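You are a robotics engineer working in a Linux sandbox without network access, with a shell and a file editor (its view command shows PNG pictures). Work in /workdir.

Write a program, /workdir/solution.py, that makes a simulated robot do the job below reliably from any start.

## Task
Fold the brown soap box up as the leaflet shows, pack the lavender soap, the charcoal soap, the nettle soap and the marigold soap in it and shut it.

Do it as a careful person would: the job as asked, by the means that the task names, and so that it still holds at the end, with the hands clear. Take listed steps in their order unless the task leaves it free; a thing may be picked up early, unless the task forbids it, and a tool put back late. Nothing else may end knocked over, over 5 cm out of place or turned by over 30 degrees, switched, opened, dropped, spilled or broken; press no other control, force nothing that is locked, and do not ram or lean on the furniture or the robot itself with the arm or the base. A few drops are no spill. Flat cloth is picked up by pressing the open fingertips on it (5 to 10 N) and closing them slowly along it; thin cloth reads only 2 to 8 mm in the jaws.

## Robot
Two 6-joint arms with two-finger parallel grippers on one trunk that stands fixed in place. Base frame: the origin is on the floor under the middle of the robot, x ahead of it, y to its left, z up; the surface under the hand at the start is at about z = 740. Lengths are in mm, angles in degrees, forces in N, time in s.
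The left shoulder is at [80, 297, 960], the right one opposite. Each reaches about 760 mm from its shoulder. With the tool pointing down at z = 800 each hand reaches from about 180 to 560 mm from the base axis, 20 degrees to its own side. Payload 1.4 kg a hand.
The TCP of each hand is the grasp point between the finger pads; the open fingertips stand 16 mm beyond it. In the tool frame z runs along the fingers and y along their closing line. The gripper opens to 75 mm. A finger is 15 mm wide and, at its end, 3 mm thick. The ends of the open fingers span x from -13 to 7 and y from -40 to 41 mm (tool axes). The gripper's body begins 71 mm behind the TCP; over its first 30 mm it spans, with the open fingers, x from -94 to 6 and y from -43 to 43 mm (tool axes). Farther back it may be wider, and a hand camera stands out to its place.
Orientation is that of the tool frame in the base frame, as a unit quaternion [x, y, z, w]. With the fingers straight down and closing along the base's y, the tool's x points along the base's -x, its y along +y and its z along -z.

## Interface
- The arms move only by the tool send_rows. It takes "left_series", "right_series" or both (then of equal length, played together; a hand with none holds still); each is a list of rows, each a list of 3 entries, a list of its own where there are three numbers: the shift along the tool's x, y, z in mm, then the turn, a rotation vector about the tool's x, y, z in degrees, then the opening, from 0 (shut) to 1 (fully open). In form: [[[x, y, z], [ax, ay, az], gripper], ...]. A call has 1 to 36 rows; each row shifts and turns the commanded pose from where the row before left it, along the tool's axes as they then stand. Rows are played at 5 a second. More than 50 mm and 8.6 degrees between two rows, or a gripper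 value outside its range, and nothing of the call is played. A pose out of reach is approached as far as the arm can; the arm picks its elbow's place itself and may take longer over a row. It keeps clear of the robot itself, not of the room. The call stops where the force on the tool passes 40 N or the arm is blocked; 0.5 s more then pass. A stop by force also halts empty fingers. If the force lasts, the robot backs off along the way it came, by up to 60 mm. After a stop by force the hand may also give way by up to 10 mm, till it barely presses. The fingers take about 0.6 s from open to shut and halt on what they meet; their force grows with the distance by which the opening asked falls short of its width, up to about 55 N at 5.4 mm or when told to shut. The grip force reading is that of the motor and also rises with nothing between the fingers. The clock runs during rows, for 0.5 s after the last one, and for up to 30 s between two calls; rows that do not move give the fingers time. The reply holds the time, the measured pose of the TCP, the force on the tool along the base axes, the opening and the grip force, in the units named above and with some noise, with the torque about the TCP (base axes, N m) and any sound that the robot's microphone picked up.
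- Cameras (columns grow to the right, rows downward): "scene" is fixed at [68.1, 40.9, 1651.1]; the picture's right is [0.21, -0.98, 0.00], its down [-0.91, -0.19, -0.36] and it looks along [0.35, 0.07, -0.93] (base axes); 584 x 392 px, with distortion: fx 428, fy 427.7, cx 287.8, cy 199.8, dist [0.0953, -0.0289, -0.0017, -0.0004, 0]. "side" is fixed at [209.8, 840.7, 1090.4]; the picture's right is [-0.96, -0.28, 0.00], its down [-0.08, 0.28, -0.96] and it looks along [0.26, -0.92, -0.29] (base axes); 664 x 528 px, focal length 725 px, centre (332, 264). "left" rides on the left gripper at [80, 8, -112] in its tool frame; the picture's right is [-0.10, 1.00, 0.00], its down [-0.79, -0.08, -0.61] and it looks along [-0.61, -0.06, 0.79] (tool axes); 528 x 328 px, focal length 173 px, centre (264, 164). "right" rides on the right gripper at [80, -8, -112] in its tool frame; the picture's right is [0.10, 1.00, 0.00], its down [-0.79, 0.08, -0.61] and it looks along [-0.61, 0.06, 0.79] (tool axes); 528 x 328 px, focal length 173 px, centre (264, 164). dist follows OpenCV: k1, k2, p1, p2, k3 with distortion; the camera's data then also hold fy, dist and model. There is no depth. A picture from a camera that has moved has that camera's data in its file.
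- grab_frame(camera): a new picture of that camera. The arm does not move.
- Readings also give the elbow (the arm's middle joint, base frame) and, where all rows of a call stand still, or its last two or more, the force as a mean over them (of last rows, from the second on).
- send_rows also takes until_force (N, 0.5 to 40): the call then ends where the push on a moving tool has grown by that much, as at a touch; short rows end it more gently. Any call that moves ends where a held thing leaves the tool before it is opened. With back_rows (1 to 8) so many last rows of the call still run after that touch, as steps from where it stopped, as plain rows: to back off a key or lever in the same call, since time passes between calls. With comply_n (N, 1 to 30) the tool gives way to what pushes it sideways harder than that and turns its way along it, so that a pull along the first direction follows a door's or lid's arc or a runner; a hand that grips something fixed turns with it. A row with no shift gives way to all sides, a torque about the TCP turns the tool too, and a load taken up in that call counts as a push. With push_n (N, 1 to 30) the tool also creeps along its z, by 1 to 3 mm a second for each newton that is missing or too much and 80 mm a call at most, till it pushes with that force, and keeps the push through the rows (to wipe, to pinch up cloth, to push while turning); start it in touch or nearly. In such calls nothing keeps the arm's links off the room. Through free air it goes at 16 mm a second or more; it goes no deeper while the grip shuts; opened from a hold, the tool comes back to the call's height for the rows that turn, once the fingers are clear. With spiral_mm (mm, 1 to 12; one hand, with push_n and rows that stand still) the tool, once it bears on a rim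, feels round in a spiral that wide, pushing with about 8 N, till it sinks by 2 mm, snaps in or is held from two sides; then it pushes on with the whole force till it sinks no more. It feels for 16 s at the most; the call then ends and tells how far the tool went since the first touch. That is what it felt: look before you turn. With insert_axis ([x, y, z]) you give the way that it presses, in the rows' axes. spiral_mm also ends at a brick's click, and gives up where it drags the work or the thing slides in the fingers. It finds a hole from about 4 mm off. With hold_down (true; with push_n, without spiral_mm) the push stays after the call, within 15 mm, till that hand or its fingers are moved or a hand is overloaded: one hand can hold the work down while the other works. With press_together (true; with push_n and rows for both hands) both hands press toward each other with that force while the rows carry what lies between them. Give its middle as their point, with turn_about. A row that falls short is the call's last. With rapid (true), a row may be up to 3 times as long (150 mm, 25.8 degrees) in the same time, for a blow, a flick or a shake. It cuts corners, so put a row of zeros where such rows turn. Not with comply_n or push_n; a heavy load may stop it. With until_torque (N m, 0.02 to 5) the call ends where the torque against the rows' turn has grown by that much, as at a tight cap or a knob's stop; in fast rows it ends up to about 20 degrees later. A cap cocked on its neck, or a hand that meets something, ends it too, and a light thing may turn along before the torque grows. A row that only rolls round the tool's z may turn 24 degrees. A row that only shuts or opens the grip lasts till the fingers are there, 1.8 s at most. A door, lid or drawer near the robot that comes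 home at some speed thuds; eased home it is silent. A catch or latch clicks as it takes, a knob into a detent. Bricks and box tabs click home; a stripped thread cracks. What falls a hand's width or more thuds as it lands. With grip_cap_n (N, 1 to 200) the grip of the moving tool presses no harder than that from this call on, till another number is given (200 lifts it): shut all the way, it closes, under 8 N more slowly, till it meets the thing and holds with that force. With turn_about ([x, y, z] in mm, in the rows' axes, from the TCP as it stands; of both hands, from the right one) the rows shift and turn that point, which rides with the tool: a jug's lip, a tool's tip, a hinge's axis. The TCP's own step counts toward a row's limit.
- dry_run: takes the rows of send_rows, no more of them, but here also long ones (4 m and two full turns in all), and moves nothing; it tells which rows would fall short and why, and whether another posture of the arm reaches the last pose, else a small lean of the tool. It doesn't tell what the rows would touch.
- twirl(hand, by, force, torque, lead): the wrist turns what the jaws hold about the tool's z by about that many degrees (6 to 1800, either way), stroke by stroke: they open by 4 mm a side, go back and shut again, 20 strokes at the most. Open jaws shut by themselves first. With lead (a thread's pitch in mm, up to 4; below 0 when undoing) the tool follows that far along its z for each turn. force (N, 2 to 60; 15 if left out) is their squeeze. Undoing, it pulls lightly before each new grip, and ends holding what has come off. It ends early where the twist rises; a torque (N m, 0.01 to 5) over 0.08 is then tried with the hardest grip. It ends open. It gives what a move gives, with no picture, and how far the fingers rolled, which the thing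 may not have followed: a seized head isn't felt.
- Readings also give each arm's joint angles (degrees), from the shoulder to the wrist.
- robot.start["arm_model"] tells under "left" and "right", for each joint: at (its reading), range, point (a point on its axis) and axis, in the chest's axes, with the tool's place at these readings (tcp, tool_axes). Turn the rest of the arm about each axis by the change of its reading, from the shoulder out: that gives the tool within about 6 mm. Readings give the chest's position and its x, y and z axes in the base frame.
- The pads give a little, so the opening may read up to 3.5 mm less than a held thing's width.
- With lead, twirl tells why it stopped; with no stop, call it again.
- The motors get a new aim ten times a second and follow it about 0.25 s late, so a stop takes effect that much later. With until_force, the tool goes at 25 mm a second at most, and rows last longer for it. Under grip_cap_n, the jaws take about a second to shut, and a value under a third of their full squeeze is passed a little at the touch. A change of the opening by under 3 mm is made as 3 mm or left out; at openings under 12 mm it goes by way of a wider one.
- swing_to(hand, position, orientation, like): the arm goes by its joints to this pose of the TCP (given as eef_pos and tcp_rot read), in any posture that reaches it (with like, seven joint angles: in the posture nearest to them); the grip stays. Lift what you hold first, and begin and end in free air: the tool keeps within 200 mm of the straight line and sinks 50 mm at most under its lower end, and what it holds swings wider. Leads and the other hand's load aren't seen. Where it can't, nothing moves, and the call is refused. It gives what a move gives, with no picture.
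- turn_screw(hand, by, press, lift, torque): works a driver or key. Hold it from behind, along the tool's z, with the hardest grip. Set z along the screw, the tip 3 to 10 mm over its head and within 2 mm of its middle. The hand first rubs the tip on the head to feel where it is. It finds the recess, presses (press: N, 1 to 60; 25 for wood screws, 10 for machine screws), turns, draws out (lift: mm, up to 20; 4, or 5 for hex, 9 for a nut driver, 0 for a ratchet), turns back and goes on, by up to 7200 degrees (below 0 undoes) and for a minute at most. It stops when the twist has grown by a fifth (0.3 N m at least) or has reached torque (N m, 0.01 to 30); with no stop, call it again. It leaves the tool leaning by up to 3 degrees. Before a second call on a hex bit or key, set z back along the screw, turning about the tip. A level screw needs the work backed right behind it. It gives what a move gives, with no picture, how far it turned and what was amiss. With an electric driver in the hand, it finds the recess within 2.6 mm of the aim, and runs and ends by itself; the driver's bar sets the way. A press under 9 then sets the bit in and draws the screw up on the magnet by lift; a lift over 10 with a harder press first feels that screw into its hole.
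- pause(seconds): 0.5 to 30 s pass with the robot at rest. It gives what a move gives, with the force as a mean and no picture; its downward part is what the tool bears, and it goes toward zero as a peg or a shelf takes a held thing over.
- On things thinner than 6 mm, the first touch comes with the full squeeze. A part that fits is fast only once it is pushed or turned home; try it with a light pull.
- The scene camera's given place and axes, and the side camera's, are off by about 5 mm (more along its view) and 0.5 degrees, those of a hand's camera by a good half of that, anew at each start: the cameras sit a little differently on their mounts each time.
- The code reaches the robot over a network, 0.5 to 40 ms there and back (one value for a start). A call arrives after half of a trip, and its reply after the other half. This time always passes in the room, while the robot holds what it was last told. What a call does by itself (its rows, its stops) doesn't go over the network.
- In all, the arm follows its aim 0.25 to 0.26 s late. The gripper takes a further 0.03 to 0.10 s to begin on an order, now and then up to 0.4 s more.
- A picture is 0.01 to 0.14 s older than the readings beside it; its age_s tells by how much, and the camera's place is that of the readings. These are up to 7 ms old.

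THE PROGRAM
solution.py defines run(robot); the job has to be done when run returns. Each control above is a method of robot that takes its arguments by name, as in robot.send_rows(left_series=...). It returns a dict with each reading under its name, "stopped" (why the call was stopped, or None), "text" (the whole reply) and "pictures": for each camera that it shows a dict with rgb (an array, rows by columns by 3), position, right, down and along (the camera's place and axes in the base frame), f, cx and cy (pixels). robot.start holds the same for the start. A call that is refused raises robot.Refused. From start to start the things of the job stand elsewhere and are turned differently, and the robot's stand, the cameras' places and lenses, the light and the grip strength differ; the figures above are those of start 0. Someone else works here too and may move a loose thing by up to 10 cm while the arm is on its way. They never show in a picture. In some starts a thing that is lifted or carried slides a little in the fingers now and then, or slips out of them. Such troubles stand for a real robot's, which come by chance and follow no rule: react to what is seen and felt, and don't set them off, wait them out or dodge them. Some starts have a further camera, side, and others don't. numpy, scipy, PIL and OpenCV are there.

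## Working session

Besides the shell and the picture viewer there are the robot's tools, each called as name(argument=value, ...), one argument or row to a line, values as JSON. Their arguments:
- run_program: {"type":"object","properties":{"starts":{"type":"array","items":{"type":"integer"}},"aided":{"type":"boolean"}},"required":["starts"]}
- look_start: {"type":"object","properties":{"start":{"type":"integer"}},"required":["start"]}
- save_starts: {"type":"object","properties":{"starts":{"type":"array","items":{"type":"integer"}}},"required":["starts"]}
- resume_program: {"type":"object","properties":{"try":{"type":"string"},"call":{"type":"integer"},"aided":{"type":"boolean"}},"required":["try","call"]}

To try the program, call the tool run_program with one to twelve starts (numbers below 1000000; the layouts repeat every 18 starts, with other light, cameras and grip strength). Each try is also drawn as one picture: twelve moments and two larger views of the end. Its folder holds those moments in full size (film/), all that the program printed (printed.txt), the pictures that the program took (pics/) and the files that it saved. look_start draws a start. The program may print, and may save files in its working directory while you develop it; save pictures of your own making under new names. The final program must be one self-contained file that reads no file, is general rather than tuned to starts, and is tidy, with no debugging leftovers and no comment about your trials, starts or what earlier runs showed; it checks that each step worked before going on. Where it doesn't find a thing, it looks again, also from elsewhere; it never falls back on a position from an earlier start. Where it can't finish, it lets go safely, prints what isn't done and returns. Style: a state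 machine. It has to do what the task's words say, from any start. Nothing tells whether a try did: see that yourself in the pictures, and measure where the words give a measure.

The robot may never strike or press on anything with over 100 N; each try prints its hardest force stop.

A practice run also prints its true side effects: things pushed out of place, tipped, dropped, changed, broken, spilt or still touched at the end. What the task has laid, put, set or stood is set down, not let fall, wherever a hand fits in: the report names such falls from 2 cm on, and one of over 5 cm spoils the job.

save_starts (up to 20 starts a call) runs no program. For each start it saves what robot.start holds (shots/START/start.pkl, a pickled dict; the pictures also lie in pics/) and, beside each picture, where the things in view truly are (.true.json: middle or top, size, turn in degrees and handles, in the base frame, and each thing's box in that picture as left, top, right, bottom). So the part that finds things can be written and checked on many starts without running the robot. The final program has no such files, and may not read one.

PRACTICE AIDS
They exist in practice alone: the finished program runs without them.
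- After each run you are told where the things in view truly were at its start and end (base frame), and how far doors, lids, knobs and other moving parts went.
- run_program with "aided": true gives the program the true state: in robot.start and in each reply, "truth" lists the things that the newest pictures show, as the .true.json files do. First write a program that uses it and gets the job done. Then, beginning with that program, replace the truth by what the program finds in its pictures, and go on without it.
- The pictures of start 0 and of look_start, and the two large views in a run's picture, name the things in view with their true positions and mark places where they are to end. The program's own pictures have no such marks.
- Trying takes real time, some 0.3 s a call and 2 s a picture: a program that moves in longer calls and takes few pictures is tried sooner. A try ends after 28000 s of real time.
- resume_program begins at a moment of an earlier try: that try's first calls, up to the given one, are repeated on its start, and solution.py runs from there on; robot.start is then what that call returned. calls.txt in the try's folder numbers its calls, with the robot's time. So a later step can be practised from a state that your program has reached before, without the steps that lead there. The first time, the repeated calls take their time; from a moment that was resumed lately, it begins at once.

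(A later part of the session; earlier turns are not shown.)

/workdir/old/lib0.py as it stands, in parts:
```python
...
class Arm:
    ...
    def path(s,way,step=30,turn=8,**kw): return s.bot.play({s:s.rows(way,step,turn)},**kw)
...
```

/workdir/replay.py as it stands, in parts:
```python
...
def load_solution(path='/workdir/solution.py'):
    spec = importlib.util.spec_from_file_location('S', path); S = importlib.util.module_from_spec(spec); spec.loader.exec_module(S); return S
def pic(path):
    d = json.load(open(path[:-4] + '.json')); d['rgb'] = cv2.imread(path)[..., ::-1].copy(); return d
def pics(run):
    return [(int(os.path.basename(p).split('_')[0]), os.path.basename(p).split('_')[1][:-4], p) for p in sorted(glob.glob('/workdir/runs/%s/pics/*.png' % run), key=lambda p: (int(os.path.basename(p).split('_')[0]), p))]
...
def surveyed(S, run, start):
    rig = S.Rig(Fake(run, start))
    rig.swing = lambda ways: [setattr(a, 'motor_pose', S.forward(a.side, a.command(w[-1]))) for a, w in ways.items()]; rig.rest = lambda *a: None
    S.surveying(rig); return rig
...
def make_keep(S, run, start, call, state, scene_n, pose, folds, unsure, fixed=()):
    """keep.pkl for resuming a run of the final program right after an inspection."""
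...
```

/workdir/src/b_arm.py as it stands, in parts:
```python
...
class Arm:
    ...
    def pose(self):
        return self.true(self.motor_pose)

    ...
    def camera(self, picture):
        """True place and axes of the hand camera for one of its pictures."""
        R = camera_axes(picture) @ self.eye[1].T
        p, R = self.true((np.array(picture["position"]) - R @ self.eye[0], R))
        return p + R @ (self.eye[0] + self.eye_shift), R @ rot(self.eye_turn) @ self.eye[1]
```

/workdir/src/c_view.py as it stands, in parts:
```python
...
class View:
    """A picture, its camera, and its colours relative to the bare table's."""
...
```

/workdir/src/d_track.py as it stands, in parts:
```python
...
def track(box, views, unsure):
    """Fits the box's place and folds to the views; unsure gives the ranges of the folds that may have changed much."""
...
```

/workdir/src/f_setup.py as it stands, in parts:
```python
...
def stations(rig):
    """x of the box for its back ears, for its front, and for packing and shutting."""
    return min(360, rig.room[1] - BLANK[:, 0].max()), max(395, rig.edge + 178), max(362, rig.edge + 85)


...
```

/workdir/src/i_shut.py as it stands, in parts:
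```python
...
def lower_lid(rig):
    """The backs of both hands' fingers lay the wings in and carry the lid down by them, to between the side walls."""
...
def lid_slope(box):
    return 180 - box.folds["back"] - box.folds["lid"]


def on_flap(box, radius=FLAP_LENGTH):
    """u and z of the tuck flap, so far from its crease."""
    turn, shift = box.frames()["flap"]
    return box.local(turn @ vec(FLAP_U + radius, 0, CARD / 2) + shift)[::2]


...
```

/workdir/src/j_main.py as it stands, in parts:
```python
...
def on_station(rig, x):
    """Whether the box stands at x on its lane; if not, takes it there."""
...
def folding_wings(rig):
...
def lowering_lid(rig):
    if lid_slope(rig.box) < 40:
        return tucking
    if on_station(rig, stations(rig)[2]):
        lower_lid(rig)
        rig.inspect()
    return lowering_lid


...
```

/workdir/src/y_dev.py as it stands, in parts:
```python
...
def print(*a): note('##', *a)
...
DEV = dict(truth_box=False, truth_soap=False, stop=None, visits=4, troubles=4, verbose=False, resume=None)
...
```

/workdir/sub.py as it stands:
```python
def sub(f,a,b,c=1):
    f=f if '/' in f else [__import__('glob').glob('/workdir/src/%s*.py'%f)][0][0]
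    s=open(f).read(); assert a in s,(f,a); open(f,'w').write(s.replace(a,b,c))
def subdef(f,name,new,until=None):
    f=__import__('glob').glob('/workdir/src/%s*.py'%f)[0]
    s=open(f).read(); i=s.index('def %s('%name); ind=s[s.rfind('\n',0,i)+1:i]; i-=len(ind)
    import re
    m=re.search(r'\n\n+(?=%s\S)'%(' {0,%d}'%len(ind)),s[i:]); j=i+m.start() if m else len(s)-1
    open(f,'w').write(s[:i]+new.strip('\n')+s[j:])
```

View /workdir/v/m.png

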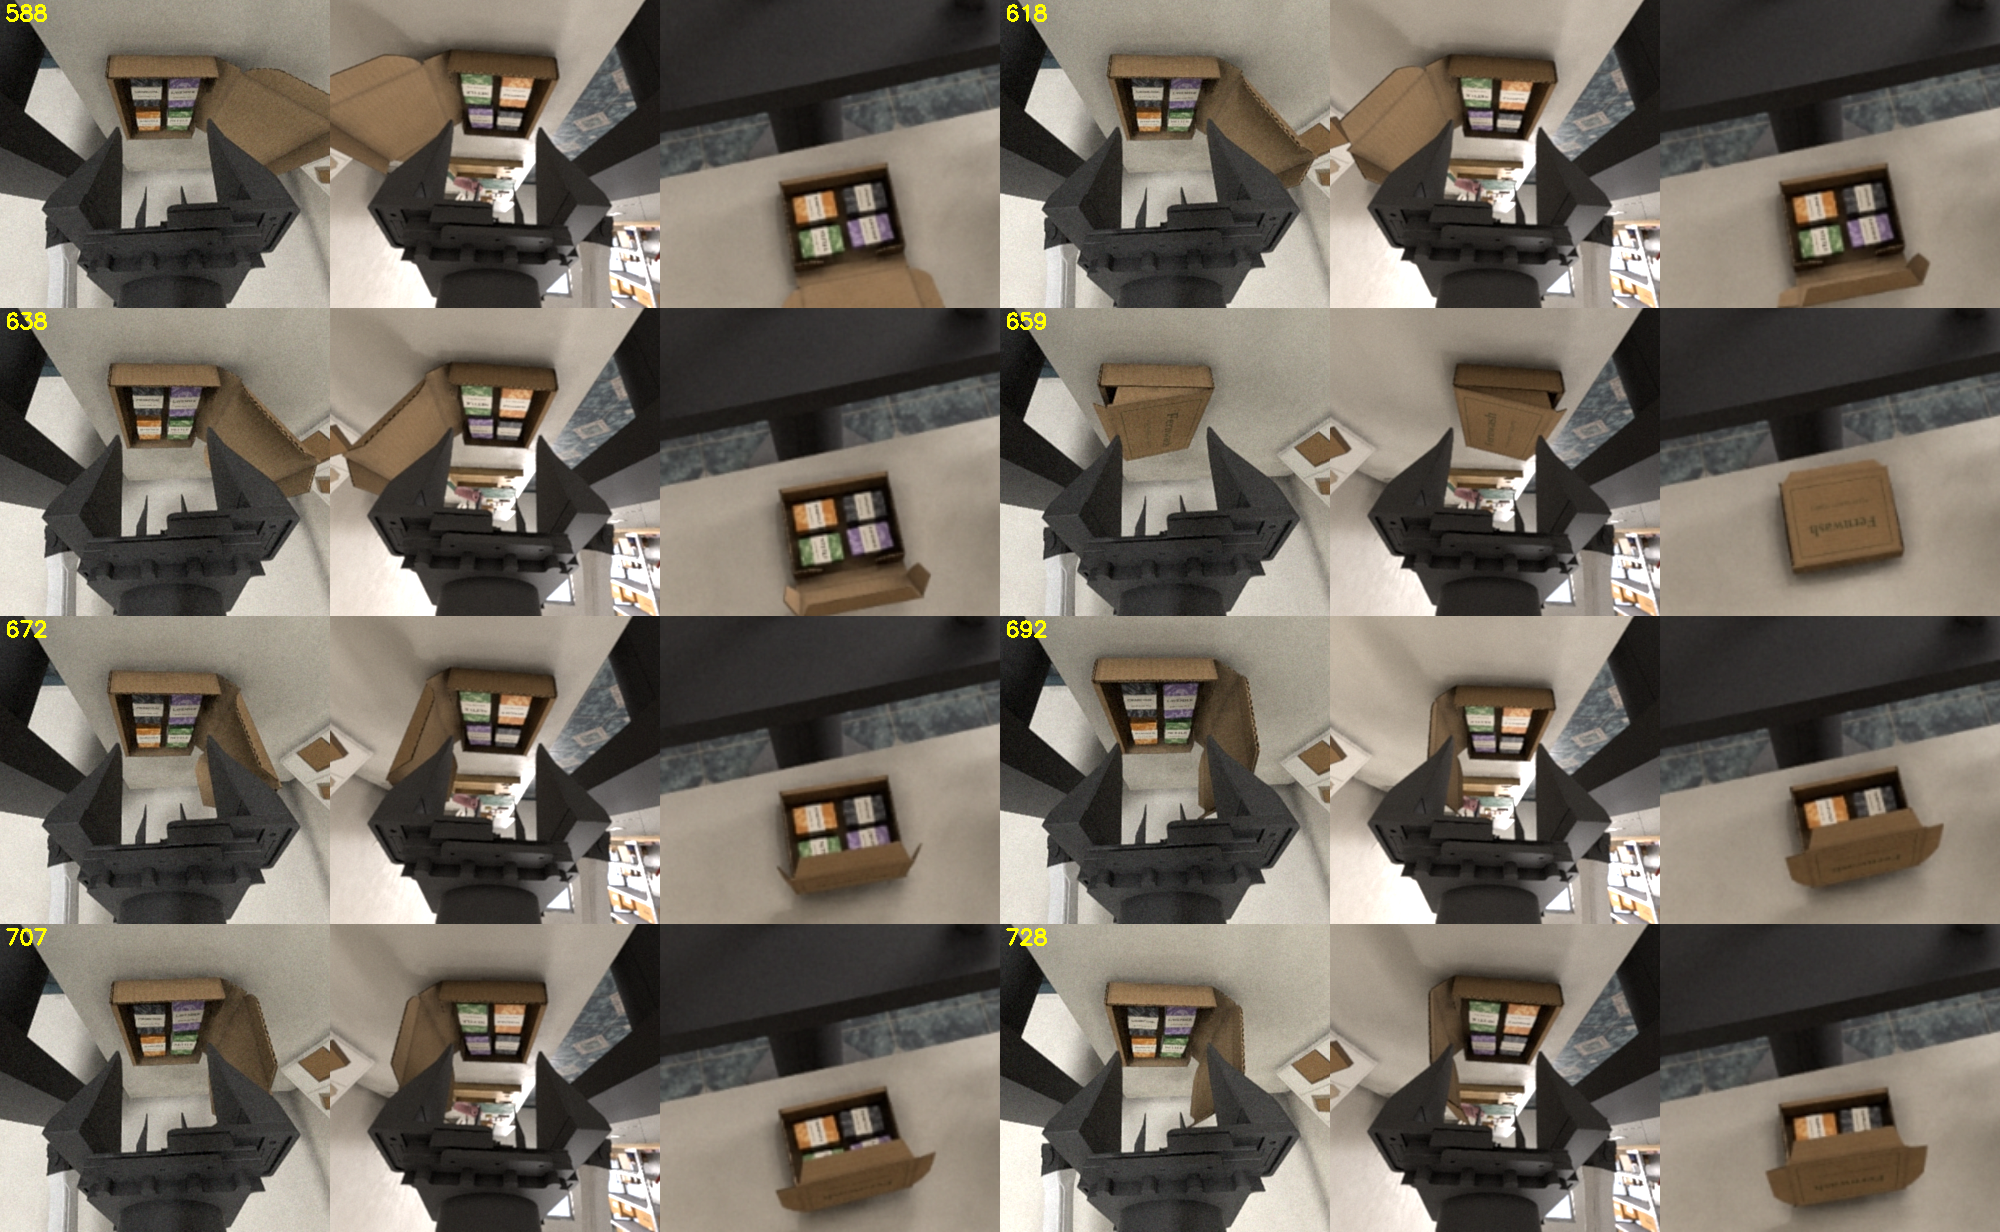

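```bash
cd /workdir; sed -n '596,712p' runs/116_start153/calls.txt | cut -c1-120; sed -n 100,222p src/e_rig.py
```

```text
596 909.5 s grab_frame
597 919.7 s send_rows
598 920.8 s send_rows
599 921.6 s send_rows
600 922.3 s send_rows
601 923.5 s send_rows
602 924.4 s send_rows
603 925.6 s send_rows
604 927.0 s send_rows
605 928.2 s send_rows
606 929.4 s send_rows
607 930.3 s send_rows
608 931.1 s send_rows
609 933.0 s send_rows
610 934.0 s send_rows
611 935.8 s send_rows
612 938.7 s send_rows
613 939.7 s pause
614 939.8 s grab_frame
615 939.8 s grab_frame
616 942.6 s send_rows
617 942.6 s grab_frame
618 953.9 s grab_frame
619 956.8 s send_rows
620 958.4 s send_rows
621 959.1 s send_rows
622 961.3 s send_rows
623 962.4 s send_rows
624 964.2 s send_rows
625 967.1 s send_rows
626 968.2 s pause
627 968.2 s grab_frame
628 968.2 s grab_frame
629 971.0 s send_rows
630 971.0 s grab_frame
631 985.5 s send_rows
632 986.6 s send_rows
633 987.4 s send_rows
634 988.5 s send_rows
635 989.5 s send_rows
636 990.3 s send_rows
637 991.4 s send_rows
638 992.8 s send_rows
639 993.9 s send_rows
640 995.0 s send_rows
641 995.8 s send_rows
642 997.1 s send_rows
643 998.0 s send_rows
644 999.8 s send_rows
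645 1002.8 s send_rows
646 1003.8 s pause
647 1003.8 s grab_frame
648 1003.9 s grab_frame
649 1006.6 s send_rows
650 1006.6 s grab_frame
651 1020.1 s send_rows
652 1021.2 s send_rows
653 1022.0 s send_rows
654 1022.7 s send_rows
655 1024.0 s send_rows
656 1025.0 s send_rows
657 1025.9 s send_rows
658 1027.1 s send_rows
659 1029.2 s send_rows
660 1032.1 s send_rows
661 1033.1 s pause
662 1033.1 s grab_frame
663 1033.2 s grab_frame
664 1036.1 s send_rows
665 1036.2 s grab_frame
666 1039.3 s send_rows
667 1040.4 s send_rows
668 1041.2 s send_rows
669 1041.9 s send_rows
670 1043.1 s send_rows
671 1044.0 s send_rows
672 1045.0 s send_rows
673 1046.0 s send_rows
674 1047.1 s send_rows
675 1048.3 s send_rows
676 1049.2 s send_rows
677 1050.0 s send_rows
678 1051.4 s send_rows
679 1052.4 s send_rows
680 1054.2 s send_rows
681 1056.9 s send_rows
682 1057.9 s pause
683 1058.0 s grab_frame
684 1058.0 s grab_frame
685 1060.8 s send_rows
686 1060.8 s grab_frame
687 1075.5 s send_rows
688 1076.6 s send_rows
689 1077.3 s send_rows
690 1078.1 s send_rows
691 1079.3 s send_rows
692 1080.2 s send_rows
693 1081.0 s send_rows
694 1081.7 s send_rows
695 1082.9 s send_rows
696 1084.0 s send_rows
697 1085.0 s send_rows
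698 1085.8 s send_rows
699 1087.1 s send_rows
700 1088.1 s send_rows
701 1089.9 s send_rows
702 1092.8 s send_rows
703 1093.8 s pause
704 1093.8 s grab_frame
705 1093.9 s grab_frame
706 1096.7 s send_rows
707 1096.7 s grab_frame
708 1112.6 s send_rows
709 1113.8 s send_rows
710 1114.5 s send_rows
711 1115.3 s send_rows
712 1116.5 s send_rows
            ways = {arm: [arm.aim] for arm in arms if arm.miss() > within}
            if ways:
                self.trace(ways, 4.0)

    def grip(self, gap, *arms, **options):
        """Opens or shuts the fingers and waits for them."""
        for arm in arms:
            arm.gap, arm.trail = gap, [arm.sent]
        if self.send(dict.fromkeys(arms, [[[0, 0, 0], [0, 0, 0], gap / OPENING]] * 2), options):
            self.play({arm: arm.rows([arm.aim]) * 3 for arm in self.arms})

    def pinch(self, *arms, **options):
        """Shuts the fingers on card."""
        self.grip(0, *arms, **options)
        if not all(0.7 < arm.width < 14 for arm in arms):
            raise Trouble("no card between the fingers")

    def swing(self, ways):
        self.play({arm: arm.swing_rows(way) for arm, way in ways.items()})

    def rest(self, seconds=0.5):
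        self.take(self.robot.pause(seconds=seconds))

    def lift(self, *arms, height=130.0):
        """Eases off, rises straight up over the walls, and goes on up away from the other hand."""
        def way(arm):
            z = arm.aim.place[2] - TABLE
            rises = (0, 0), (0, 10), (0, max(20, 58 - z)), (35 * arm.side, max(30, height - z))
            return [arm.aim.shifted(vec(0, aside, rise)) for aside, rise in rises]

        self.play({arm: arm.rows(way(arm), 25) for arm in arms})

    def aside(self, arm):
        return Aim((290, 330 * arm.side, 915), orient(0, 10), OPENING)

    def park(self, *arms):
        self.swing({arm: [self.aside(arm)] for arm in arms or self.arms})

    def nudge(self, steps, gaps, **options):
        """Shifts hands in the base frame from wherever their commands are, whatever comes of it."""
        series = {arm.name + "_series": [[(arm.motor_pose[1].T @ step).tolist(), [0, 0, 0], gaps[arm] / OPENING]
                                         for step in steps[arm]] for arm in steps}
        self.take(self.robot.send_rows(**series, **options))

    def relax(self):
        """Takes the commands back to where the hands are, so that they lean on nothing."""
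        rows = {arm: arm.swing_rows([Aim(*arm.pose, point=(0, 0, 0))]) for arm in self.arms}
        try:
            self.play(rows, again=0)
        except Trouble:
            self.rest()

    def let_go(self):
        """From wherever the hands are: opens them, gets them up and brings their commands back in step."""
        def height(arm):
            return arm.point(vec(0, 0, TIP))[2] - TABLE

        self.relax()
        arm, self.laden = self.laden, None
        if arm and arm.width > 20:
            self.nudge({arm: [-5 * UP] * int(np.clip(height(arm) / 5 - 1, 1, 30))}, {arm: 0}, until_force=7)
        gaps = {arm: min(OPENING, arm.width + 14 * (arm.width > 0.7)) for arm in self.arms}
        self.nudge(dict.fromkeys(self.arms, [0 * UP] * 2), gaps, grip_cap_n=200)
        for attempt in range(10):
            low = sorted((arm for arm in self.arms if height(arm) < 120), key=height, reverse=True)
            if not low:
                break
            movers = low[attempt // 3 % len(low):][:1] if attempt % 3 == 0 or attempt == 1 else self.arms
            gaps.update({arm: OPENING for arm in movers if attempt and gaps[arm] > 1})
            self.nudge({arm: [vec(0, arm.side * (2 if height(arm) < 48 else 12), 14 * (height(arm) < 170))] * 4
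                        for arm in movers}, gaps)
        else:
            raise Trouble("a hand does not come free")
        for arm in sorted(self.arms, key=lambda arm: -arm.side * arm.pose[0][1]):
            aim = self.aside(arm)
            p, R = forward(arm.side, arm.command(aim))
            self.take(self.robot.swing_to(hand=arm.name, position=p.tolist(),
                                          orientation=Rotation.from_matrix(R).as_quat().tolist()))
            if self.reply["stopped"]:
                raise Trouble(self.reply["stopped"])
            arm.sent, arm.aim, arm.gap = (p, R), aim, gaps[arm]

    def picture(self, name):
        return self.robot.grab_frame(camera=name)["pictures"][name]

    def look(self, arm):
        picture = self.picture(arm.name)
        return View(picture, arm.camera(picture))

    def overview(self):
        return View(self.picture("scene"), self.scene)

    def on_box(self, place, heading=0.0, pitch=0.0, roll=0.0, gap=None, point=(0, 0, TIP), force=(0, 0, 0)):
        """A waypoint given in the box frame."""
        box = self.box
        return Aim(box.at(place), orient(box.heading + heading, pitch, roll), gap, point, yaw(box.heading) @ force)

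    def on_panel(self, name, folds, place, R, gap=None, force=(0, 0, 0)):
        """A waypoint given on a panel as it lies in the flat blank, with the box folded so."""
        turn, shift = self.box.frames(folds)[name]
        return Aim(turn @ place + shift, turn @ R, gap, force=yaw(self.box.heading) @ force)

    def fingertip(self, arm):
        """Where the middle between the fingertips is in the box frame."""
        return self.box.local(arm.point(vec(0, 0, TIP)))

    def lookout(self, arm):
        box = self.box
        place = np.clip(box.x, 320, 430), np.clip(box.y, -90, 90) + 125 * arm.side, TABLE + 140
        return Aim(place, orient(-85 * arm.side, 28), OPENING)

    def inspect(self):
        """Looks at the box from both sides and learns its place and folds anew."""
        for _ in range(2):
            before = self.box.pose
            self.swing({arm: [self.lookout(arm)] for arm in self.arms})
            self.rest()
            views = [self.look(arm) for arm in self.arms]
            self.park()
            track(self.box, views + [self.overview()], self.unsure)
            if np.linalg.norm(self.box.pose - before) < 60:
                break
        self.unsure = {}
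```

save_starts(
  starts=[153],
)

```text
shots/153: start.pkl, pics/000_scene.true.json, pics/000_right.true.json, pics/000_left.true.json, pics/000_side.true.json
```

```bash
cd /workdir; python3 - <<'E'
import cv2, numpy as np, glob
d='runs/116_start153/pics/'
rows=[]
for s in (659,660,672,692):
    c=cv2.imread(d+f'{s:03d}_scene.png')
    c=cv2.resize(c[110:270,200:360],None,fx=3,fy=3,interpolation=cv2.INTER_CUBIC)
    row=np.clip(c*1.4,0,255).astype(np.uint8)
    cv2.putText(row,str(s),(5,20),0,0.7,(0,255,255),2)
    rows.append(row)
cv2.imwrite('v/m.png',np.hstack(rows))
E
```

```text
(no output)
```

View /workdir/v/m.png

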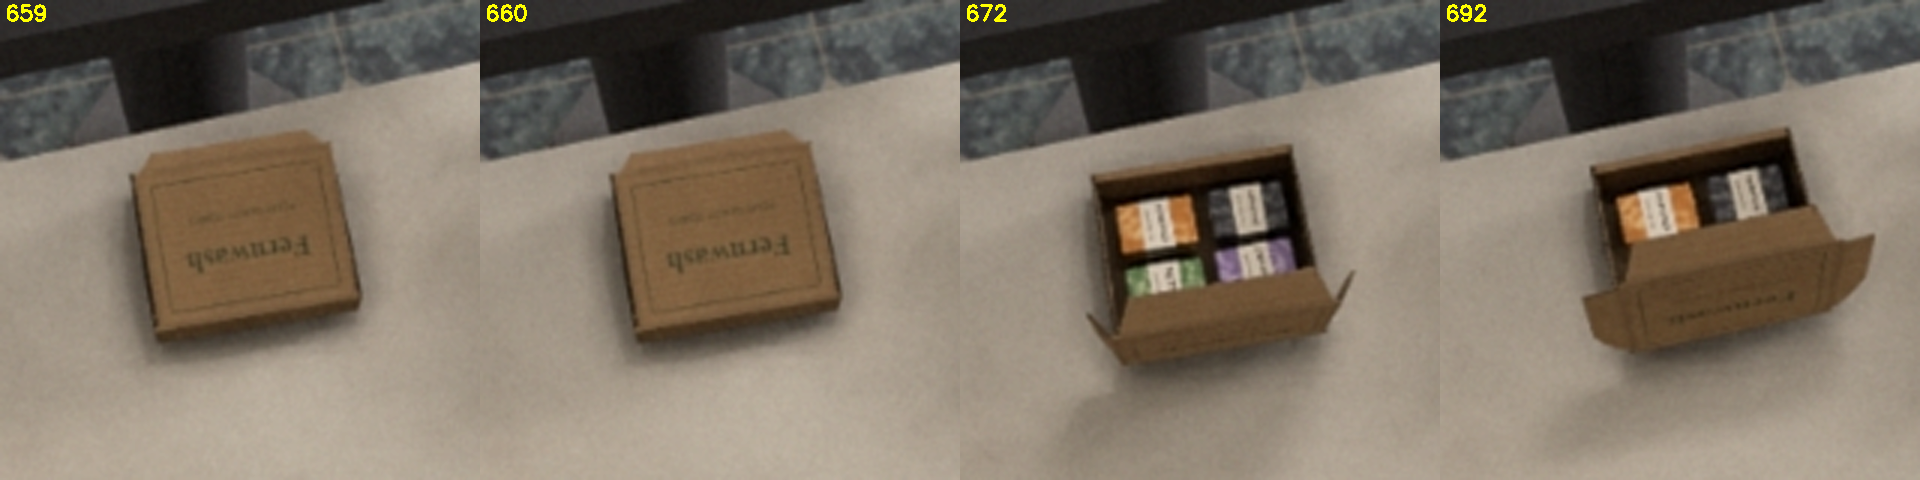

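```bash
cd /workdir; cat > t153.py <<'E'
from replay import *
import time
S=load_solution()
run='116_start153'
rig=surveyed(S,run,153)
P=pics(run)
def views(n):
    i=[k for k,p in enumerate(P) if p[0]==n][0]
    return [S.View(pic(p), rig.scene if c=='scene' else rig.arms[c=='right'].camera(pic(p))) for m,c,p in P[i-2:i+1]]
box=rig.box
tray=[name for name in S.PANELS if name.split()[-1] in ("front","top","inner","side","ear")]
box.folds.update(dict.fromkeys(tray,89.5)); box.fixed.update(tray)
print(S.stations(rig), rig.lane)
box.x,box.y,box.heading=S.stations(rig)[2],rig.lane,0
def show(n):
    print(n, box.pose.round(1), {k:round(v) for k,v in box.folds.items() if k not in tray}, 'slope',round(S.lid_slope(box),1), S.on_flap(box).round(1))
box.folds.update({'back':42,'lid':30,'flap':55,'left wing':55,'right wing':55})
S.track(box,views(638),S.LID_LOOSE); show(638)
box.folds.update({"back": 86, "lid": 70, "left wing": 87, "right wing": 87})
S.track(box,views(659),S.LID_LOOSE); show(659)
box.folds['lid']=70
S.track(box,views(672),S.LID_LOOSE); show(672)
import copy
for n in (692,707,728,749):
    box.folds.update({"back": 86, "lid": 70, "left wing": 87, "right wing": 87})
    keep=copy.deepcopy(box)
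    S.track(box,views(n),S.LID_LOOSE); show(n)
    b0=box; box=keep
    S.track(box,views(n),{**S.LID_LOOSE,'left wing':(-10,110),'right wing':(-10,110)}); show(n)
    box=b0
E
time python3 t153.py
```

```text
(360, 395, 362) 10.0
638 [367.5  10.   -3.2] {'base': 0, 'back': 44, 'lid': 18, 'flap': 52, 'left wing': 54, 'right wing': 54} slope 118.0 [154.  179.1]
659 [357.5  11.   -3.4] {'base': 0, 'back': 92, 'lid': 76, 'flap': 51, 'left wing': 102, 'right wing': 100} slope 12.0 [-86.6  49.2]
672 [358.5  11.5  -3.8] {'base': 0, 'back': 45, 'lid': 40, 'flap': 60, 'left wing': 56, 'right wing': 56} slope 95.0 [ 87.8 184.4]
692 [353.5  34.5  -1.4] {'base': 0, 'back': 42, 'lid': 54, 'flap': 54, 'left wing': 30, 'right wing': 26} slope 83.5 [ 59.8 180.2]
692 [350.5  34.5  -1. ] {'base': 0, 'back': 42, 'lid': 54, 'flap': 54, 'left wing': 22, 'right wing': 22} slope 84.0 [ 61.4 180.3]
707 [3.705e+02 1.250e+01 2.000e-01] {'base': 0, 'back': 31, 'lid': 56, 'flap': 50, 'left wing': 60, 'right wing': 52} slope 92.5 [ 90.3 180.5]
707 [3.705e+02 1.250e+01 2.000e-01] {'base': 0, 'back': 30, 'lid': 57, 'flap': 52, 'left wing': 60, 'right wing': 52} slope 92.5 [ 89.8 179.4]
728 [366.5   8.   -3.2] {'base': 0, 'back': 47, 'lid': 54, 'flap': 58, 'left wing': 12, 'right wing': 20} slope 79.0 [ 45.  176.5]
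728 [366.    8.5  -3.8] {'base': 0, 'back': 49, 'lid': 52, 'flap': 56, 'left wing': 12, 'right wing': 16} slope 79.0 [ 44.4 178.5]
749 [366.   10.5  -4.6] {'base': 0, 'back': 46, 'lid': 58, 'flap': 54, 'left wing': 18, 'right wing': 16} slope 76.0 [ 38.6 175. ]
749 [365.   10.   -3.6] {'base': 0, 'back': 50, 'lid': 54, 'flap': 50, 'left wing': 10, 'right wing': 12} slope 75.5 [ 36.2 178.3]
real	2m25.832s
user	2m25.510s
sys	0m0.332s
```

```bash
cd /workdir; cat src/y_dev.py; cat mk.sh fin.sh; cat e.py
```

```text
# ---- dev hooks
import pickle, builtins, copy, time
np.set_printoptions(suppress=True, linewidth=200, precision=1)
_f = open('out.txt', 'w'); _v = open('verb.txt', 'w')
def note(*a, only=False):
    for f in (_v,) if only else (_f, _v): builtins.print(*[round(float(x), 2) if isinstance(x, (float, np.floating)) else x for x in a], file=f, flush=True)
def print(*a): note('##', *a)
class Abort(BaseException): pass
DEV = dict(truth_box=False, truth_soap=False, stop=None, visits=4, troubles=4, verbose=False, resume=None)
class Spy:
    def __init__(s, robot):
        s.robot = robot; s.start = robot.start; s.Refused = robot.Refused; s.n = 0; s.T = {}; s.when = {}; s.seen = []; s.log = []; s.rig = None; s.tag = ''; s.truth(robot.start)
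    def truth(s, r):
        if r.get('truth') is not None and r.get('pictures'):
            s.seen = []
            for t in r['truth']:
                k = t['name'].replace('brown soap box', '').strip() or 'box'; s.T[k] = t; s.seen.append(k); s.when[k] = s.n
    def __getattr__(s, name):
        def call(**kw):
            try: r = getattr(s.robot, name)(**kw)
            finally: s.n += 1
            s.truth(r)
            if name == 'grab_frame':
                c = kw['camera']; p = dict(r['pictures'][c]); p['rgb'] = cv2.imencode('.png', p['rgb'])[1]; g = s.rig
                s.log.append(dict(n=s.n, cam=c, pic=p, T=dict(s.T), when=dict(s.when), seen=list(s.seen), tag=s.tag, box=dump(g.box), unsure=dict(g.unsure),
                                  arms=dump(g.arms), scene=g.scene, soaps=dump(g.soaps)))
            elif name != 'dry_run':
                extra = [l for l in r['text'].split('\n') if not l.startswith(('t:', 'left_', 'right_', 'chest', 'left joints allow', 'right joints allow', 'stops so far'))]
                if extra or r['stopped']: note('   !', s.n, [l.replace('the commanded pose is now the measured one', '').replace('approached as far as the arm can', '') for l in extra])
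            return r
        return call
SAVED = {}; TOLD = {}; SPY = []
def keep(rig, tag):
    spy = rig.robot; d = {k: v for k, v in rig.__dict__.items() if k not in ('robot', 'reply')}
    SAVED[spy.n] = pickle.dumps(dict(n=spy.n, t=rig.reply["t"], T=spy.T, when=spy.when, d=dump(d), state=tag))
def dump(x):
    if isinstance(x, (Arm, Box, Aim, Soap)): return ('@', type(x).__name__, {k: dump(v) for k, v in x.__dict__.items()})
    if isinstance(x, dict): return {k: dump(v) for k, v in x.items()}
    if isinstance(x, list): return [dump(v) for v in x]
    return copy.deepcopy(x)
def undump(x):
    if isinstance(x, tuple) and len(x) == 3 and isinstance(x[0], str) and x[0] == '@':
        o = object.__new__(globals()[x[1]]); o.__dict__.update(undump(x[2]))
    if isinstance(x, tuple) and len(x) == 3 and isinstance(x[0], str) and x[0] == '@':
        if x[1] == 'Soap' and not hasattr(o, 'size'): o.size = FLAT
        if x[1] == 'Box' and not hasattr(o, 'fixed'):
            o.fixed = {'base'}
            if front_is_locked(o) and o.folds['flap'] > 30:
                tray = [name for name in PANELS if name.split()[-1] in ("front", "top", "inner", "side", "ear")]; o.folds.update(dict.fromkeys(tray, 89.5)); o.fixed.update(tray)
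        return o
    if isinstance(x, dict): return {k: undump(v) for k, v in x.items()}
    if isinstance(x, list): return [undump(v) for v in x]
    return x
def begin(robot, resume=None):
    spy = Spy(robot); SPY[:] = [spy]
    if not resume: spy.rig = Rig(spy); return spy.rig, surveying
    if isinstance(resume, list):
        def far(r):
            d = undump(pickle.loads(pickle.load(open('/workdir/runs/%s/keep.pkl' % r[0], 'rb'))[r[1]])['d'])
            return sum(np.linalg.norm(a.motor_pose[0] - robot.start[a.name + '_eef_pos']) for a in d['arms']) + abs(pickle.loads(pickle.load(open('/workdir/runs/%s/keep.pkl' % r[0], 'rb'))[r[1]]).get('t', robot.start['t']) - robot.start['t'])
        resume = min(resume, key=far); note('resume', resume, far(resume))
    SAVED.update({n: v for n, v in pickle.load(open('/workdir/runs/%s/keep.pkl' % resume[0], 'rb')).items() if n <= resume[1]})
    k = pickle.loads(SAVED[resume[1]]); rig = object.__new__(Rig); rig.__dict__.update(undump(k['d']))
    if not hasattr(rig, 'table'): rig.table = np.ones((len(XS), len(YS)), bool)
    if not hasattr(rig, 'tried'): rig.tried = {}
    if not hasattr(rig, 'troubles'): rig.troubles = 0
    rig.left, rig.right = rig.arms; rig.robot = spy; rig.reply = robot.start; spy.n = k['n']; spy.T = k['T']; spy.when = k['when']; spy.rig = rig
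    return rig, globals()[{'folding_front': 'raising_front'}.get(k['state'], k['state'])]
def finish(rig):
    pickle.dump(rig.robot.log, open('log.pkl', 'wb')); pickle.dump(SAVED, open('keep.pkl', 'wb'))
ints = lambda v: ','.join('%d' % round(x) for x in v)
def say(rig, arm, tag='', only=False):
    a = arm.aim; R1 = arm.pose[1]; b = rig.box; Q = yaw(-b.heading)
    note(' ', arm.name[0], rig.robot.n, ints(b.local(a.place)), ints(Q @ a.force) if a.force.any() else '', 'tip', ints(b.local(arm.point(a.point))), 'rot', ints(Q @ unrot(R1 @ a.R.T)), 'F', ints(Q @ arm.force), 'w%.1f' % arm.width, tag, only=only)
short = lambda k: ''.join(w[0] for w in k.split()).upper() if k != 'flap' else 'FL'
def angles(rig, *cams):
    seen = set(); T = rig.robot.T
    for c in cams: rig.picture(c); seen |= set(rig.robot.seen)
    if 'box' not in T: return ''
    b = T['box']
    now = {short(k): '%.0f' % T[k]['now'] for k in sorted(seen) if 'now' in T[k]}
    if 'box' in seen: now['box'] = '%d,%d,%d/%d/%d' % (*b['centre'], wrap(b['yaw'] + 90), b['tilt'])
    out = ' '.join('%s=%s' % (k, v) for k, v in now.items() if v != TOLD.get(k, '0') and (v != '-0' or k in TOLD)); TOLD.update(now)
    return '[' + out + ']'
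TNAME = {'front': 'front wall', 'top': 'wall top', 'inner': 'inner wall', 'back': 'back wall', 'lid': 'lid', 'flap': 'lid flap', 'left wing': 'left lid wing', 'right wing': 'right lid wing'}
def tpose(T):
    b = T['box']; return vec(b['centre'][0], b['centre'][1], wrap(b['yaw'] + 90))
def tback(T):
    l = T['lid']; p = tpose(T)
    return float(bearing((vec(*l['centre'][:2]) - p[:2]) @ vec(cos(p[2]), sin(p[2])) - END_U, l['centre'][2] - 741.3) - bearing(39.3 + 68.8 * cos(l['now']), 68.8 * sin(l['now'])))
def warp(off, x, y, h):
    a, b = off; d = b[2] - a[2]; return (*(b[:2] + yaw(d)[:2, :2] @ (vec(x, y) - a[:2])), wrap(h + d))
def tbox(T, off=None, when=None):
    box = Box(*(warp(off, *tpose(T)) if off else tpose(T)))
    for k in PANELS:
        t = T.get(TNAME.get(k, k))
        if t and 'now' in t: box.folds[k] = t['now']
    if when and 'lid' in T and when.get('back wall', -9) < when['lid'] - 6: box.folds['back'] = tback(T)
    return box
def tell(box, old=None):
    return '%.0f,%.0f,%.0f ' % tuple(box.pose) + ' '.join('%s=%.0f' % (short(k), v) for k, v in box.folds.items() if abs(v - (old.folds[k] if old else 0)) > 3.5)
def overlay(view, box, scale=2, colour=(0, 255, 0)):
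    im = cv2.resize(np.ascontiguousarray(view.picture['rgb'][..., ::-1]), None, fx=scale, fy=scale, interpolation=cv2.INTER_CUBIC)
    return wire(im, view, box, scale, colour)
def wire(im, view, box, scale, colour):
    F = box.frames()
    for k, (_, o, _, _) in PANELS.items():
        R, t = F[k]; P = np.c_[o, np.full(len(o), CARD / 2)] @ R.T + t
        if (view.local(P)[:, 2] > 10).all():
            cv2.polylines(im, [np.int32(((view.project(P) + .5) * scale - .5) * 16)], True, colour, 1, cv2.LINE_AA, 4)
    return im
def tsoap(rig, name):
    t = rig.robot.T[name + ' soap']; x, y, h = warp(rig.off, *t['centre'][:2], t['yaw'])
    return Soap(name, x, y, h, CARD if t['centre'][2] > 753.5 else 0.0)

def patch(rig):
    G = globals(); spy = rig.robot; real = {k: G.get(k) for k in ('survey', 'track', 'find_soaps', 'fit_soap')}; last = [None]
    def survey_(rig):
        real['survey'](rig); note('survey', tell(rig.box), 'edge', rig.edge, 'room', np.round(rig.room), 'stations', np.round(stations(rig)))
        if 'box' in spy.T: rig.off = tpose(spy.T), rig.box.pose; note('off', rig.off[1] - rig.off[0])
    def track_(box, views, unsure):
        try:
            if not DEV['truth_box']: return real['track'](box, views, unsure)
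            t = tbox(spy.T, rig.off, spy.when); box.x, box.y, box.heading = t.pose; box.folds.update(t.folds)
        finally:
            if 'box' in spy.T:
                t = tbox(spy.T, rig.off, spy.when); fresh = [k for k in PANELS if spy.when.get(TNAME.get(k, k), -9) > spy.n - 4]
                for k in PANELS:
                    if k not in fresh: t.folds[k] = box.folds[k] if abs(box.folds[k] - t.folds[k]) > 14 else t.folds[k]
                e = box.pose - t.pose; d = {k: box.folds[k] - v for k, v in t.folds.items()}; d['top'] += d.pop('inner')
                err = (ints(e) + ' ' if (abs(e) > (3.5, 3.5, 1.8)).any() else '') + ' '.join('%s%+.0f' % (short(k), v) for k, v in d.items() if abs(v) > 12.5 and not (front_is_locked(t) and front_is_locked(box) and ('ear' in k or k == 'top')))
                note('   T', tell(t, last[0]), 'tilt %d' % spy.T['box']['tilt'] if spy.T['box']['tilt'] else '', 'ERR ' + err if err else ''); last[0] = t
            else: note('   B', tell(box, last[0])); last[0] = copy.deepcopy(box)
    def find_soaps_(rig, views, size):
        if DEV['truth_soap']: return {n: tsoap(rig, n) for n in SOAP_NAMES if spy.when.get(n + ' soap', -9) > spy.n - len(views)}
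        return real['find_soaps'](rig, views, size)
    def fit_soap_(rig, view, soap):
        if not DEV['truth_soap']: return real['fit_soap'](rig, view, soap)
        s = tsoap(rig, soap.name); s.heading = soap.heading + wrap(s.heading - soap.heading, 180); return s
    G.update(survey=survey_, track=track_, find_soaps=find_soaps_, fit_soap=fit_soap_)
    def traced(name):
        f = G[name]
        def g(rig, *a, **k):
            note(' >', name, spy.n, *[x.name if hasattr(x, 'name') else np.round(x) if isinstance(x, float) else '' if isinstance(x, tuple) else x for x in a]); spy.tag = name
            if name == 'carry_soap': p = a[1]; note('     ', p[0].name, '(%.0f,%.0f,%.0f)' % (a[0].x, a[0].y, a[0].heading), '->(%.0f,%.0f)' % (p[1].x, p[1].y), p[2:])
            try: f(rig, *a, **k); spy.tag = ''
            except Trouble:
                for arm in rig.arms: say(rig, arm)
                if DEV.get('snap', True):
                    for c in ('left', 'right', 'side' if 'side' in spy.start['pictures'] else 'scene'): rig.picture(c)
                spy.tag = ''; raise
        G[name] = g
    for n in ('turn_blank shift_box raise_side fold_ear tip_tray raise_back pry_front knead_front shove_soap roll_front seat_front carry_soap fold_flap fold_wing lower_lid lift_lid tuck_flap press_lid').split(): traced(n)
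    play = Rig.play
    def play_(self, plans, *a, **o):
        play(self, plans, *a, **o)
        v = DEV['verbose'] or {}
        for arm in plans:
            if not spy.tag or not self.box: continue
            c = v[spy.tag](arm, len(plans)) if spy.tag in v else ()
            say(self, arm, angles(self, *c) if c else '', only=True)
    Rig.play = play_

def run(robot):
    rig, state = begin(robot, DEV['resume']); patch(rig); visits = {}; troubles = 0; t0 = time.time()
    try:
        while state:
            name = state.__name__
            visits[name] = visits.get(name, 0) + 1; keep(rig, name)
            if name == DEV['stop']: break
            if visits[name] > DEV['visits'] + {'clearing': 4, 'packing': 6, 'turning': 2, 'raising_sides': 4, 'folding_back_ears': 2, 'folding_front_ears': 2, 'raising_front': 2, 'rolling_front': 2, 'folding_wings': 2}.get(name, 0): note('GAVE UP', name); return
            try: state, before = state(rig), state; rig.troubles *= state is before
            except (Trouble, robot.Refused) as trouble:
                rig.troubles += 1
                note('## TROUBLE', rig.robot.n, name, str(trouble)[:60]); troubles += 1
                if troubles > DEV['troubles']: return
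                recover(rig)
        note('END', rig.robot.n, 't', rig.reply['t'], 'real', time.time() - t0, 'clicks', rig.clicks)
    except Abort: note('ABORT')
    finally: finish(rig)
#!/bin/bash
# mk.sh exp.py : dev build
cat src/[a-x]_*.py src/y_dev.py $1 > solution.py; python3 -m py_compile solution.py
#!/bin/sh
cd /workdir && cat src/[a-x]_*.py > solution.py && python3 - <<'PY'
import re, ast
s = open('solution.py').read()
s = re.sub(r'\n+(# -{20,} )', r'\n\n\n\1', s)
open('solution.py', 'w').write(s); ast.parse(s)
print(len(s.split('\n')), 'lines; long:', [i + 1 for i, l in enumerate(s.split('\n')) if len(l) > 120])
PY
CAMS = lambda arm, n: ('scene',)
DEV.update(troubles=2, resume=[('105_start131',340), ('105_start123',303)], verbose=dict.fromkeys(('roll_front',), CAMS), visits=2, stop='seating_front')
```

```bash
cd /workdir
cat > k153.py <<'E'
from replay import *
S=load_solution()
tray=[name for name in S.PANELS if name.split()[-1] in ("front","top","inner","side","ear")]
folds=dict.fromkeys(tray,89.5); folds.update({"back": 86, "lid": 70, "left wing": 87, "right wing": 87,'flap':52})
rig,views=make_keep(S,'116_start153',153,617,'tucking',659,(367.5,10,-3.2),folds,S.LID_LOOSE,tray)
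E
python3 k153.py
python3 - <<'E'
import sys; sys.path.insert(0,'/workdir')
from sub import *
sub('j_','''        return tucking
    if on_station(rig, stations(rig)[2]):
        lower_lid(rig)''','''        return tucking
    if any(rig.box.folds[arm.name + " wing"] < 40 for arm in rig.arms):
        return folding_wings
    if on_station(rig, stations(rig)[2]):
        lower_lid(rig)''')
E
cat > e.py <<'E'
CAMS = lambda arm, n: ('side',)
DEV.update(troubles=2, resume=[('116_start153',617)], verbose=dict.fromkeys(('lift_lid','lower_lid'), CAMS), visits=4)
_begin = begin
def begin(robot, resume):
    rig, state = _begin(robot, resume); rig.tried['lower'] = 1; return rig, state
E
./mk.sh e.py; grep -n "def tries" -A5 src/e_rig.py
```

```text
[357.5  11.   -3.4] {'base': 0, 'front': 90, 'top': 90, 'inner': 90, 'back': 92, 'lid': 76, 'flap': 51, 'left side': 90, 'left front ear': 90, 'left back ear': 90, 'left wing': 102, 'right side': 90, 'right front ear': 90, 'right back ear': 90, 'right wing': 100}
41:    def tries(self, step):
42-        """How often a step has been begun before."""
43-        self.tried[step] = self.tried.get(step, -1) + 1
44-        return self.tried[step]
45-
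46-    def take(self, reply):
```

resume_program(
  try="116_start153",
  call=617,
  aided=true,
)

```text
start 153: the program ran to its end; ended at 1030 s after 56 calls; force stops 0; side effects: none; picture: runs/118_start153/film.png
truly, at the start (base frame, mm): brown soap box middle [374.0, 34.0, 741.0], turned -86.0 degrees; lavender soap middle [606.0, 240.0, 752.0], turned -57.0 degrees; brown soap box inside top [376.0, 34.0, 743.0], turned -86.0 degrees; charcoal soap middle [328.0, 259.0, 752.0], turned 31.0 degrees; nettle soap middle [359.0, -174.0, 752.0], turned 147.0 degrees; marigold soap middle [561.0, -206.0, 752.0], turned 85.0 degrees; brown soap box right front ear middle [287.0, -84.0, 741.0], turned to 0.0 degrees (shut 90.0, open 0.0); brown soap box right side middle [382.0, -77.0, 741.0], turned to 0.0 degrees (shut 90.0, open 0.0); brown soap box front wall middle [280.0, 27.0, 741.0], turned to -0.0 degrees (shut 90.0, open 0.0); brown soap box wall top middle [258.0, 25.0, 741.0], turned to -0.0 degrees (shut 90.0, open 0.0); brown soap box inner wall middle [235.0, 24.0, 741.0], turned to -0.0 degrees (shut 90.0, open 0.0); brown soap box right back ear middle [475.0, -70.0, 741.0], turned to 0.0 degrees (shut 90.0, open 0.0); brown soap box back wall middle [467.0, 41.0, 741.0], turned to -0.0 degrees (shut 90.0, open 0.0); brown soap box left front ear middle [271.0, 138.0, 741.0], turned to 0.0 degrees (shut 90.0, open 0.0); brown soap box left side middle [366.0, 145.0, 741.0], turned to 0.0 degrees (shut 90.0, open 0.0); brown soap box right lid wing middle [566.0, -54.0, 741.0], turned to 0.0 degrees (shut 90.0, open 0.0)
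truly, at the end (base frame, mm): brown soap box middle [352.0, 10.0, 741.0], turned -92.0 degrees; brown soap box inside top [354.0, 10.0, 743.0], turned -92.0 degrees; charcoal soap middle [328.0, 54.0, 755.0], turned -92.0 degrees; marigold soap middle [327.0, -30.0, 755.0], turned -91.0 degrees; gift crate middle [408.0, 450.0, 756.0], turned -90.0 degrees; brown soap box left side middle [355.0, 101.0, 761.0], turned to 90.1 degrees (shut 90.0, open 0.0); brown soap box left lid wing middle [359.0, 97.0, 766.0], turned to 87.2 degrees (shut 90.0, open 0.0); brown soap box right side middle [349.0, -82.0, 761.0], turned to 89.9 degrees (shut 90.0, open 0.0); brown soap box right lid wing middle [354.0, -78.0, 766.0], turned to 87.2 degrees (shut 90.0, open 0.0); brown soap box wall top middle [281.0, 12.0, 781.0], turned to 88.2 degrees (shut 90.0, open 0.0); brown soap box lid flap middle [289.0, 12.0, 766.0], turned to 86.4 degrees (shut 90.0, open 0.0); brown soap box inner wall middle [285.0, 12.0, 762.0], turned to 90.8 degrees (shut 90.0, open 0.0); brown soap box front wall middle [278.0, 12.0, 761.0], turned to 89.2 degrees (shut 90.0, open 0.0); brown soap box lid middle [359.0, 9.0, 781.0], turned to 92.8 degrees (shut 90.0, open 0.0); brown soap box back wall middle [427.0, 7.0, 761.0], turned to 86.9 degrees (shut 90.0, open 0.0)
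truly, parts that move: brown soap box right front ear turns from 90 (shut) to 0 (open) degrees: 0 at the start, -78.9 to 156.6 on the way, 89.5 at the end; brown soap box right side turns from 90 (shut) to 0 (open) degrees: 0 at the start, 0 to 161.2 on the way, 89.9 at the end; brown soap box front wall turns from 90 (shut) to 0 (open) degrees: -0 at the start, -0 to 91.1 on the way, 89.2 at the end; brown soap box wall top turns from 90 (shut) to 0 (open) degrees: -0 at the start, -0 to 99.1 on the way, 88.2 at the end; brown soap box inner wall turns from 90 (shut) to 0 (open) degrees: -0 at the start, -2 to 119.8 on the way, 90.8 at the end; brown soap box right back ear turns from 90 (shut) to 0 (open) degrees: 0 at the start, -78.8 to 172.1 on the way, 90.1 at the end; brown soap box back wall turns from 90 (shut) to 0 (open) degrees: -0 at the start, -0.4 to 90.3 on the way, 86.9 at the end; brown soap box left front ear turns from 90 (shut) to 0 (open) degrees: 0 at the start, -78.9 to 158.2 on the way, 89.5 at the end
```

```bash
cd /workdir; cat runs/118_start153/out.txt; cat runs/118_start153/verb.txt | head -40
```

```text
resume ('116_start153', 617) 5.04
 > lift_lid 618
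   T 359,10,-3 F=89 T=88 I=91 B=88 L=71 FL=53 LS=91 LFE=90 LBE=90 LW=88 RS=91 RFE=90 RBE=90 RW=88  
 > tuck_flap 639
   T 355,14,-2 L=93 FL=86  
END 673 t 1014.5 real 122.02 clicks 0
resume ('116_start153', 617) 5.04
 > lift_lid 618
  l 620 -100,22,104  tip -102,22,105 rot 0,-1,0 F 1,0,3 w0.0 [FW=89 IW=91 LFE=90 LLW=88 LS=91 L=77 LF=50 RFE=90 RLW=88 WT=88 box=354,6,741/-3/0]
  l 622 -100,22,35  tip -102,21,35 rot 0,0,0 F 0,-2,3 w0.0 []
  l 624 -100,22,35  tip -100,24,34 rot 0,0,0 F -1,1,2 w0.0 []
  l 626 -100,22,35  tip -99,22,34 rot 0,0,0 F -3,2,0 w0.0 []
  l 628 -78,22,61 1,0,1 tip -74,18,64 rot -1,-2,0 F 1,-1,-1 w0.0 [L=71 LF=53 box=356,6,741/-3/0]
  l 630 -100,22,61  tip -104,24,56 rot 0,0,0 F -3,2,-1 w0.0 []
  l 632 -102,57,130  tip -106,57,126 rot 0,0,0 F 4,-5,0 w0.0 []
   T 359,10,-3 F=89 T=88 I=91 B=88 L=71 FL=53 LS=91 LFE=90 LBE=90 LW=88 RS=91 RFE=90 RBE=90 RW=88  
 > tuck_flap 639
  r 640 57,-22,110  tip 57,-24,112 rot 0,0,0 F -6,-3,-1 w0.0 
  r 641 57,-22,63  tip 59,-23,67 rot 0,-1,0 F 3,1,2 w0.0 
  l 642 -95,22,115  tip -99,24,112 rot 0,0,0 F -4,5,0 w0.0 
  l 643 -95,22,65  tip -96,23,64 rot 0,0,1 F 1,1,2 w0.0 
  l 644 -95,22,65  tip -97,21,63 rot 0,0,-1 F 3,-2,-1 w0.0 
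  r 644 57,-22,63  tip 56,-23,62 rot 0,0,0 F -1,0,1 w0.0 
  l 645 -95,22,65  tip -94,22,65 rot 0,0,0 F 1,-1,0 w0.0 
  r 645 57,-22,63  tip 57,-22,62 rot 0,0,0 F -2,0,0 w0.0 
  r 646 57,-22,55 -2,0,-4 tip 51,-24,56 rot -1,1,0 F 2,0,4 w0.0 
  l 646 -83,22,65 1,0,0 tip -80,21,66 rot 0,-1,0 F -2,1,0 w0.0 
  r 647 57,-22,55 -3,0,-6 tip 51,-24,56 rot 0,1,0 F 0,0,8 w0.0 
  l 647 -76,22,58 2,0,0 tip -72,21,58 rot 0,0,0 F 0,-2,-1 w0.0 
  r 648 57,-22,55 -4,0,-7 tip 51,-24,56 rot 0,1,0 F 8,0,7 w0.0 
  l 648 -68,22,55 3,0,1 tip -67,21,56 rot 0,0,0 F -1,0,-2 w0.0 
  r 649 57,-22,55 -4,0,-8 tip 49,-24,55 rot 0,1,0 F 2,-2,8 w0.0 
  l 649 -60,22,55 4,0,1 tip -62,21,55 rot 0,0,0 F -1,1,1 w0.0 
  r 650 57,-22,55 -5,0,-9 tip 49,-24,55 rot 0,2,0 F 4,-1,10 w0.0 
  l 650 -54,22,55 4,0,1 tip -56,21,53 rot 0,0,0 F -5,0,-1 w0.0 
  r 651 57,-22,55 -5,0,-9 tip 49,-24,55 rot 0,1,0 F 3,-1,10 w0.0 
  l 651 -54,22,55 4,0,1 tip -55,21,54 rot 0,0,0 F -4,0,-3 w0.0 
  l 652 -54,22,54 4,0,0 tip -55,22,53 rot 0,0,0 F -4,-1,-2 w0.0 
  l 653 -54,22,45 4,0,-2 tip -53,22,45 rot 0,-1,0 F 0,-1,-1 w0.0 
  l 654 -54,22,39 4,0,-2 tip -53,22,38 rot 0,-1,0 F -8,3,4 w0.0 
  l 655 -54,22,35 4,0,-2 tip -53,22,36 rot 0,-1,0 F -4,0,4 w0.0 
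  l 656 -58,22,35 1,0,-2 tip -54,22,36 rot 0,-1,0 F -3,3,4 w0.0 
  r 657 8,-22,86  tip 6,-23,87 rot 0,1,0 F 3,2,0 w0.0 
  r 658 3,-22,57 0,0,-3 tip 2,-27,64 rot -1,1,0 F -3,-4,8 w0.0 
  r 659 3,-22,57 0,0,-6 tip 2,-28,64 rot -1,1,0 F 1,-1,9 w0.0 
  r 660 3,-22,57 0,0,-9 tip 2,-28,58 rot -1,0,0 F 0,-1,9 w0.0 
```

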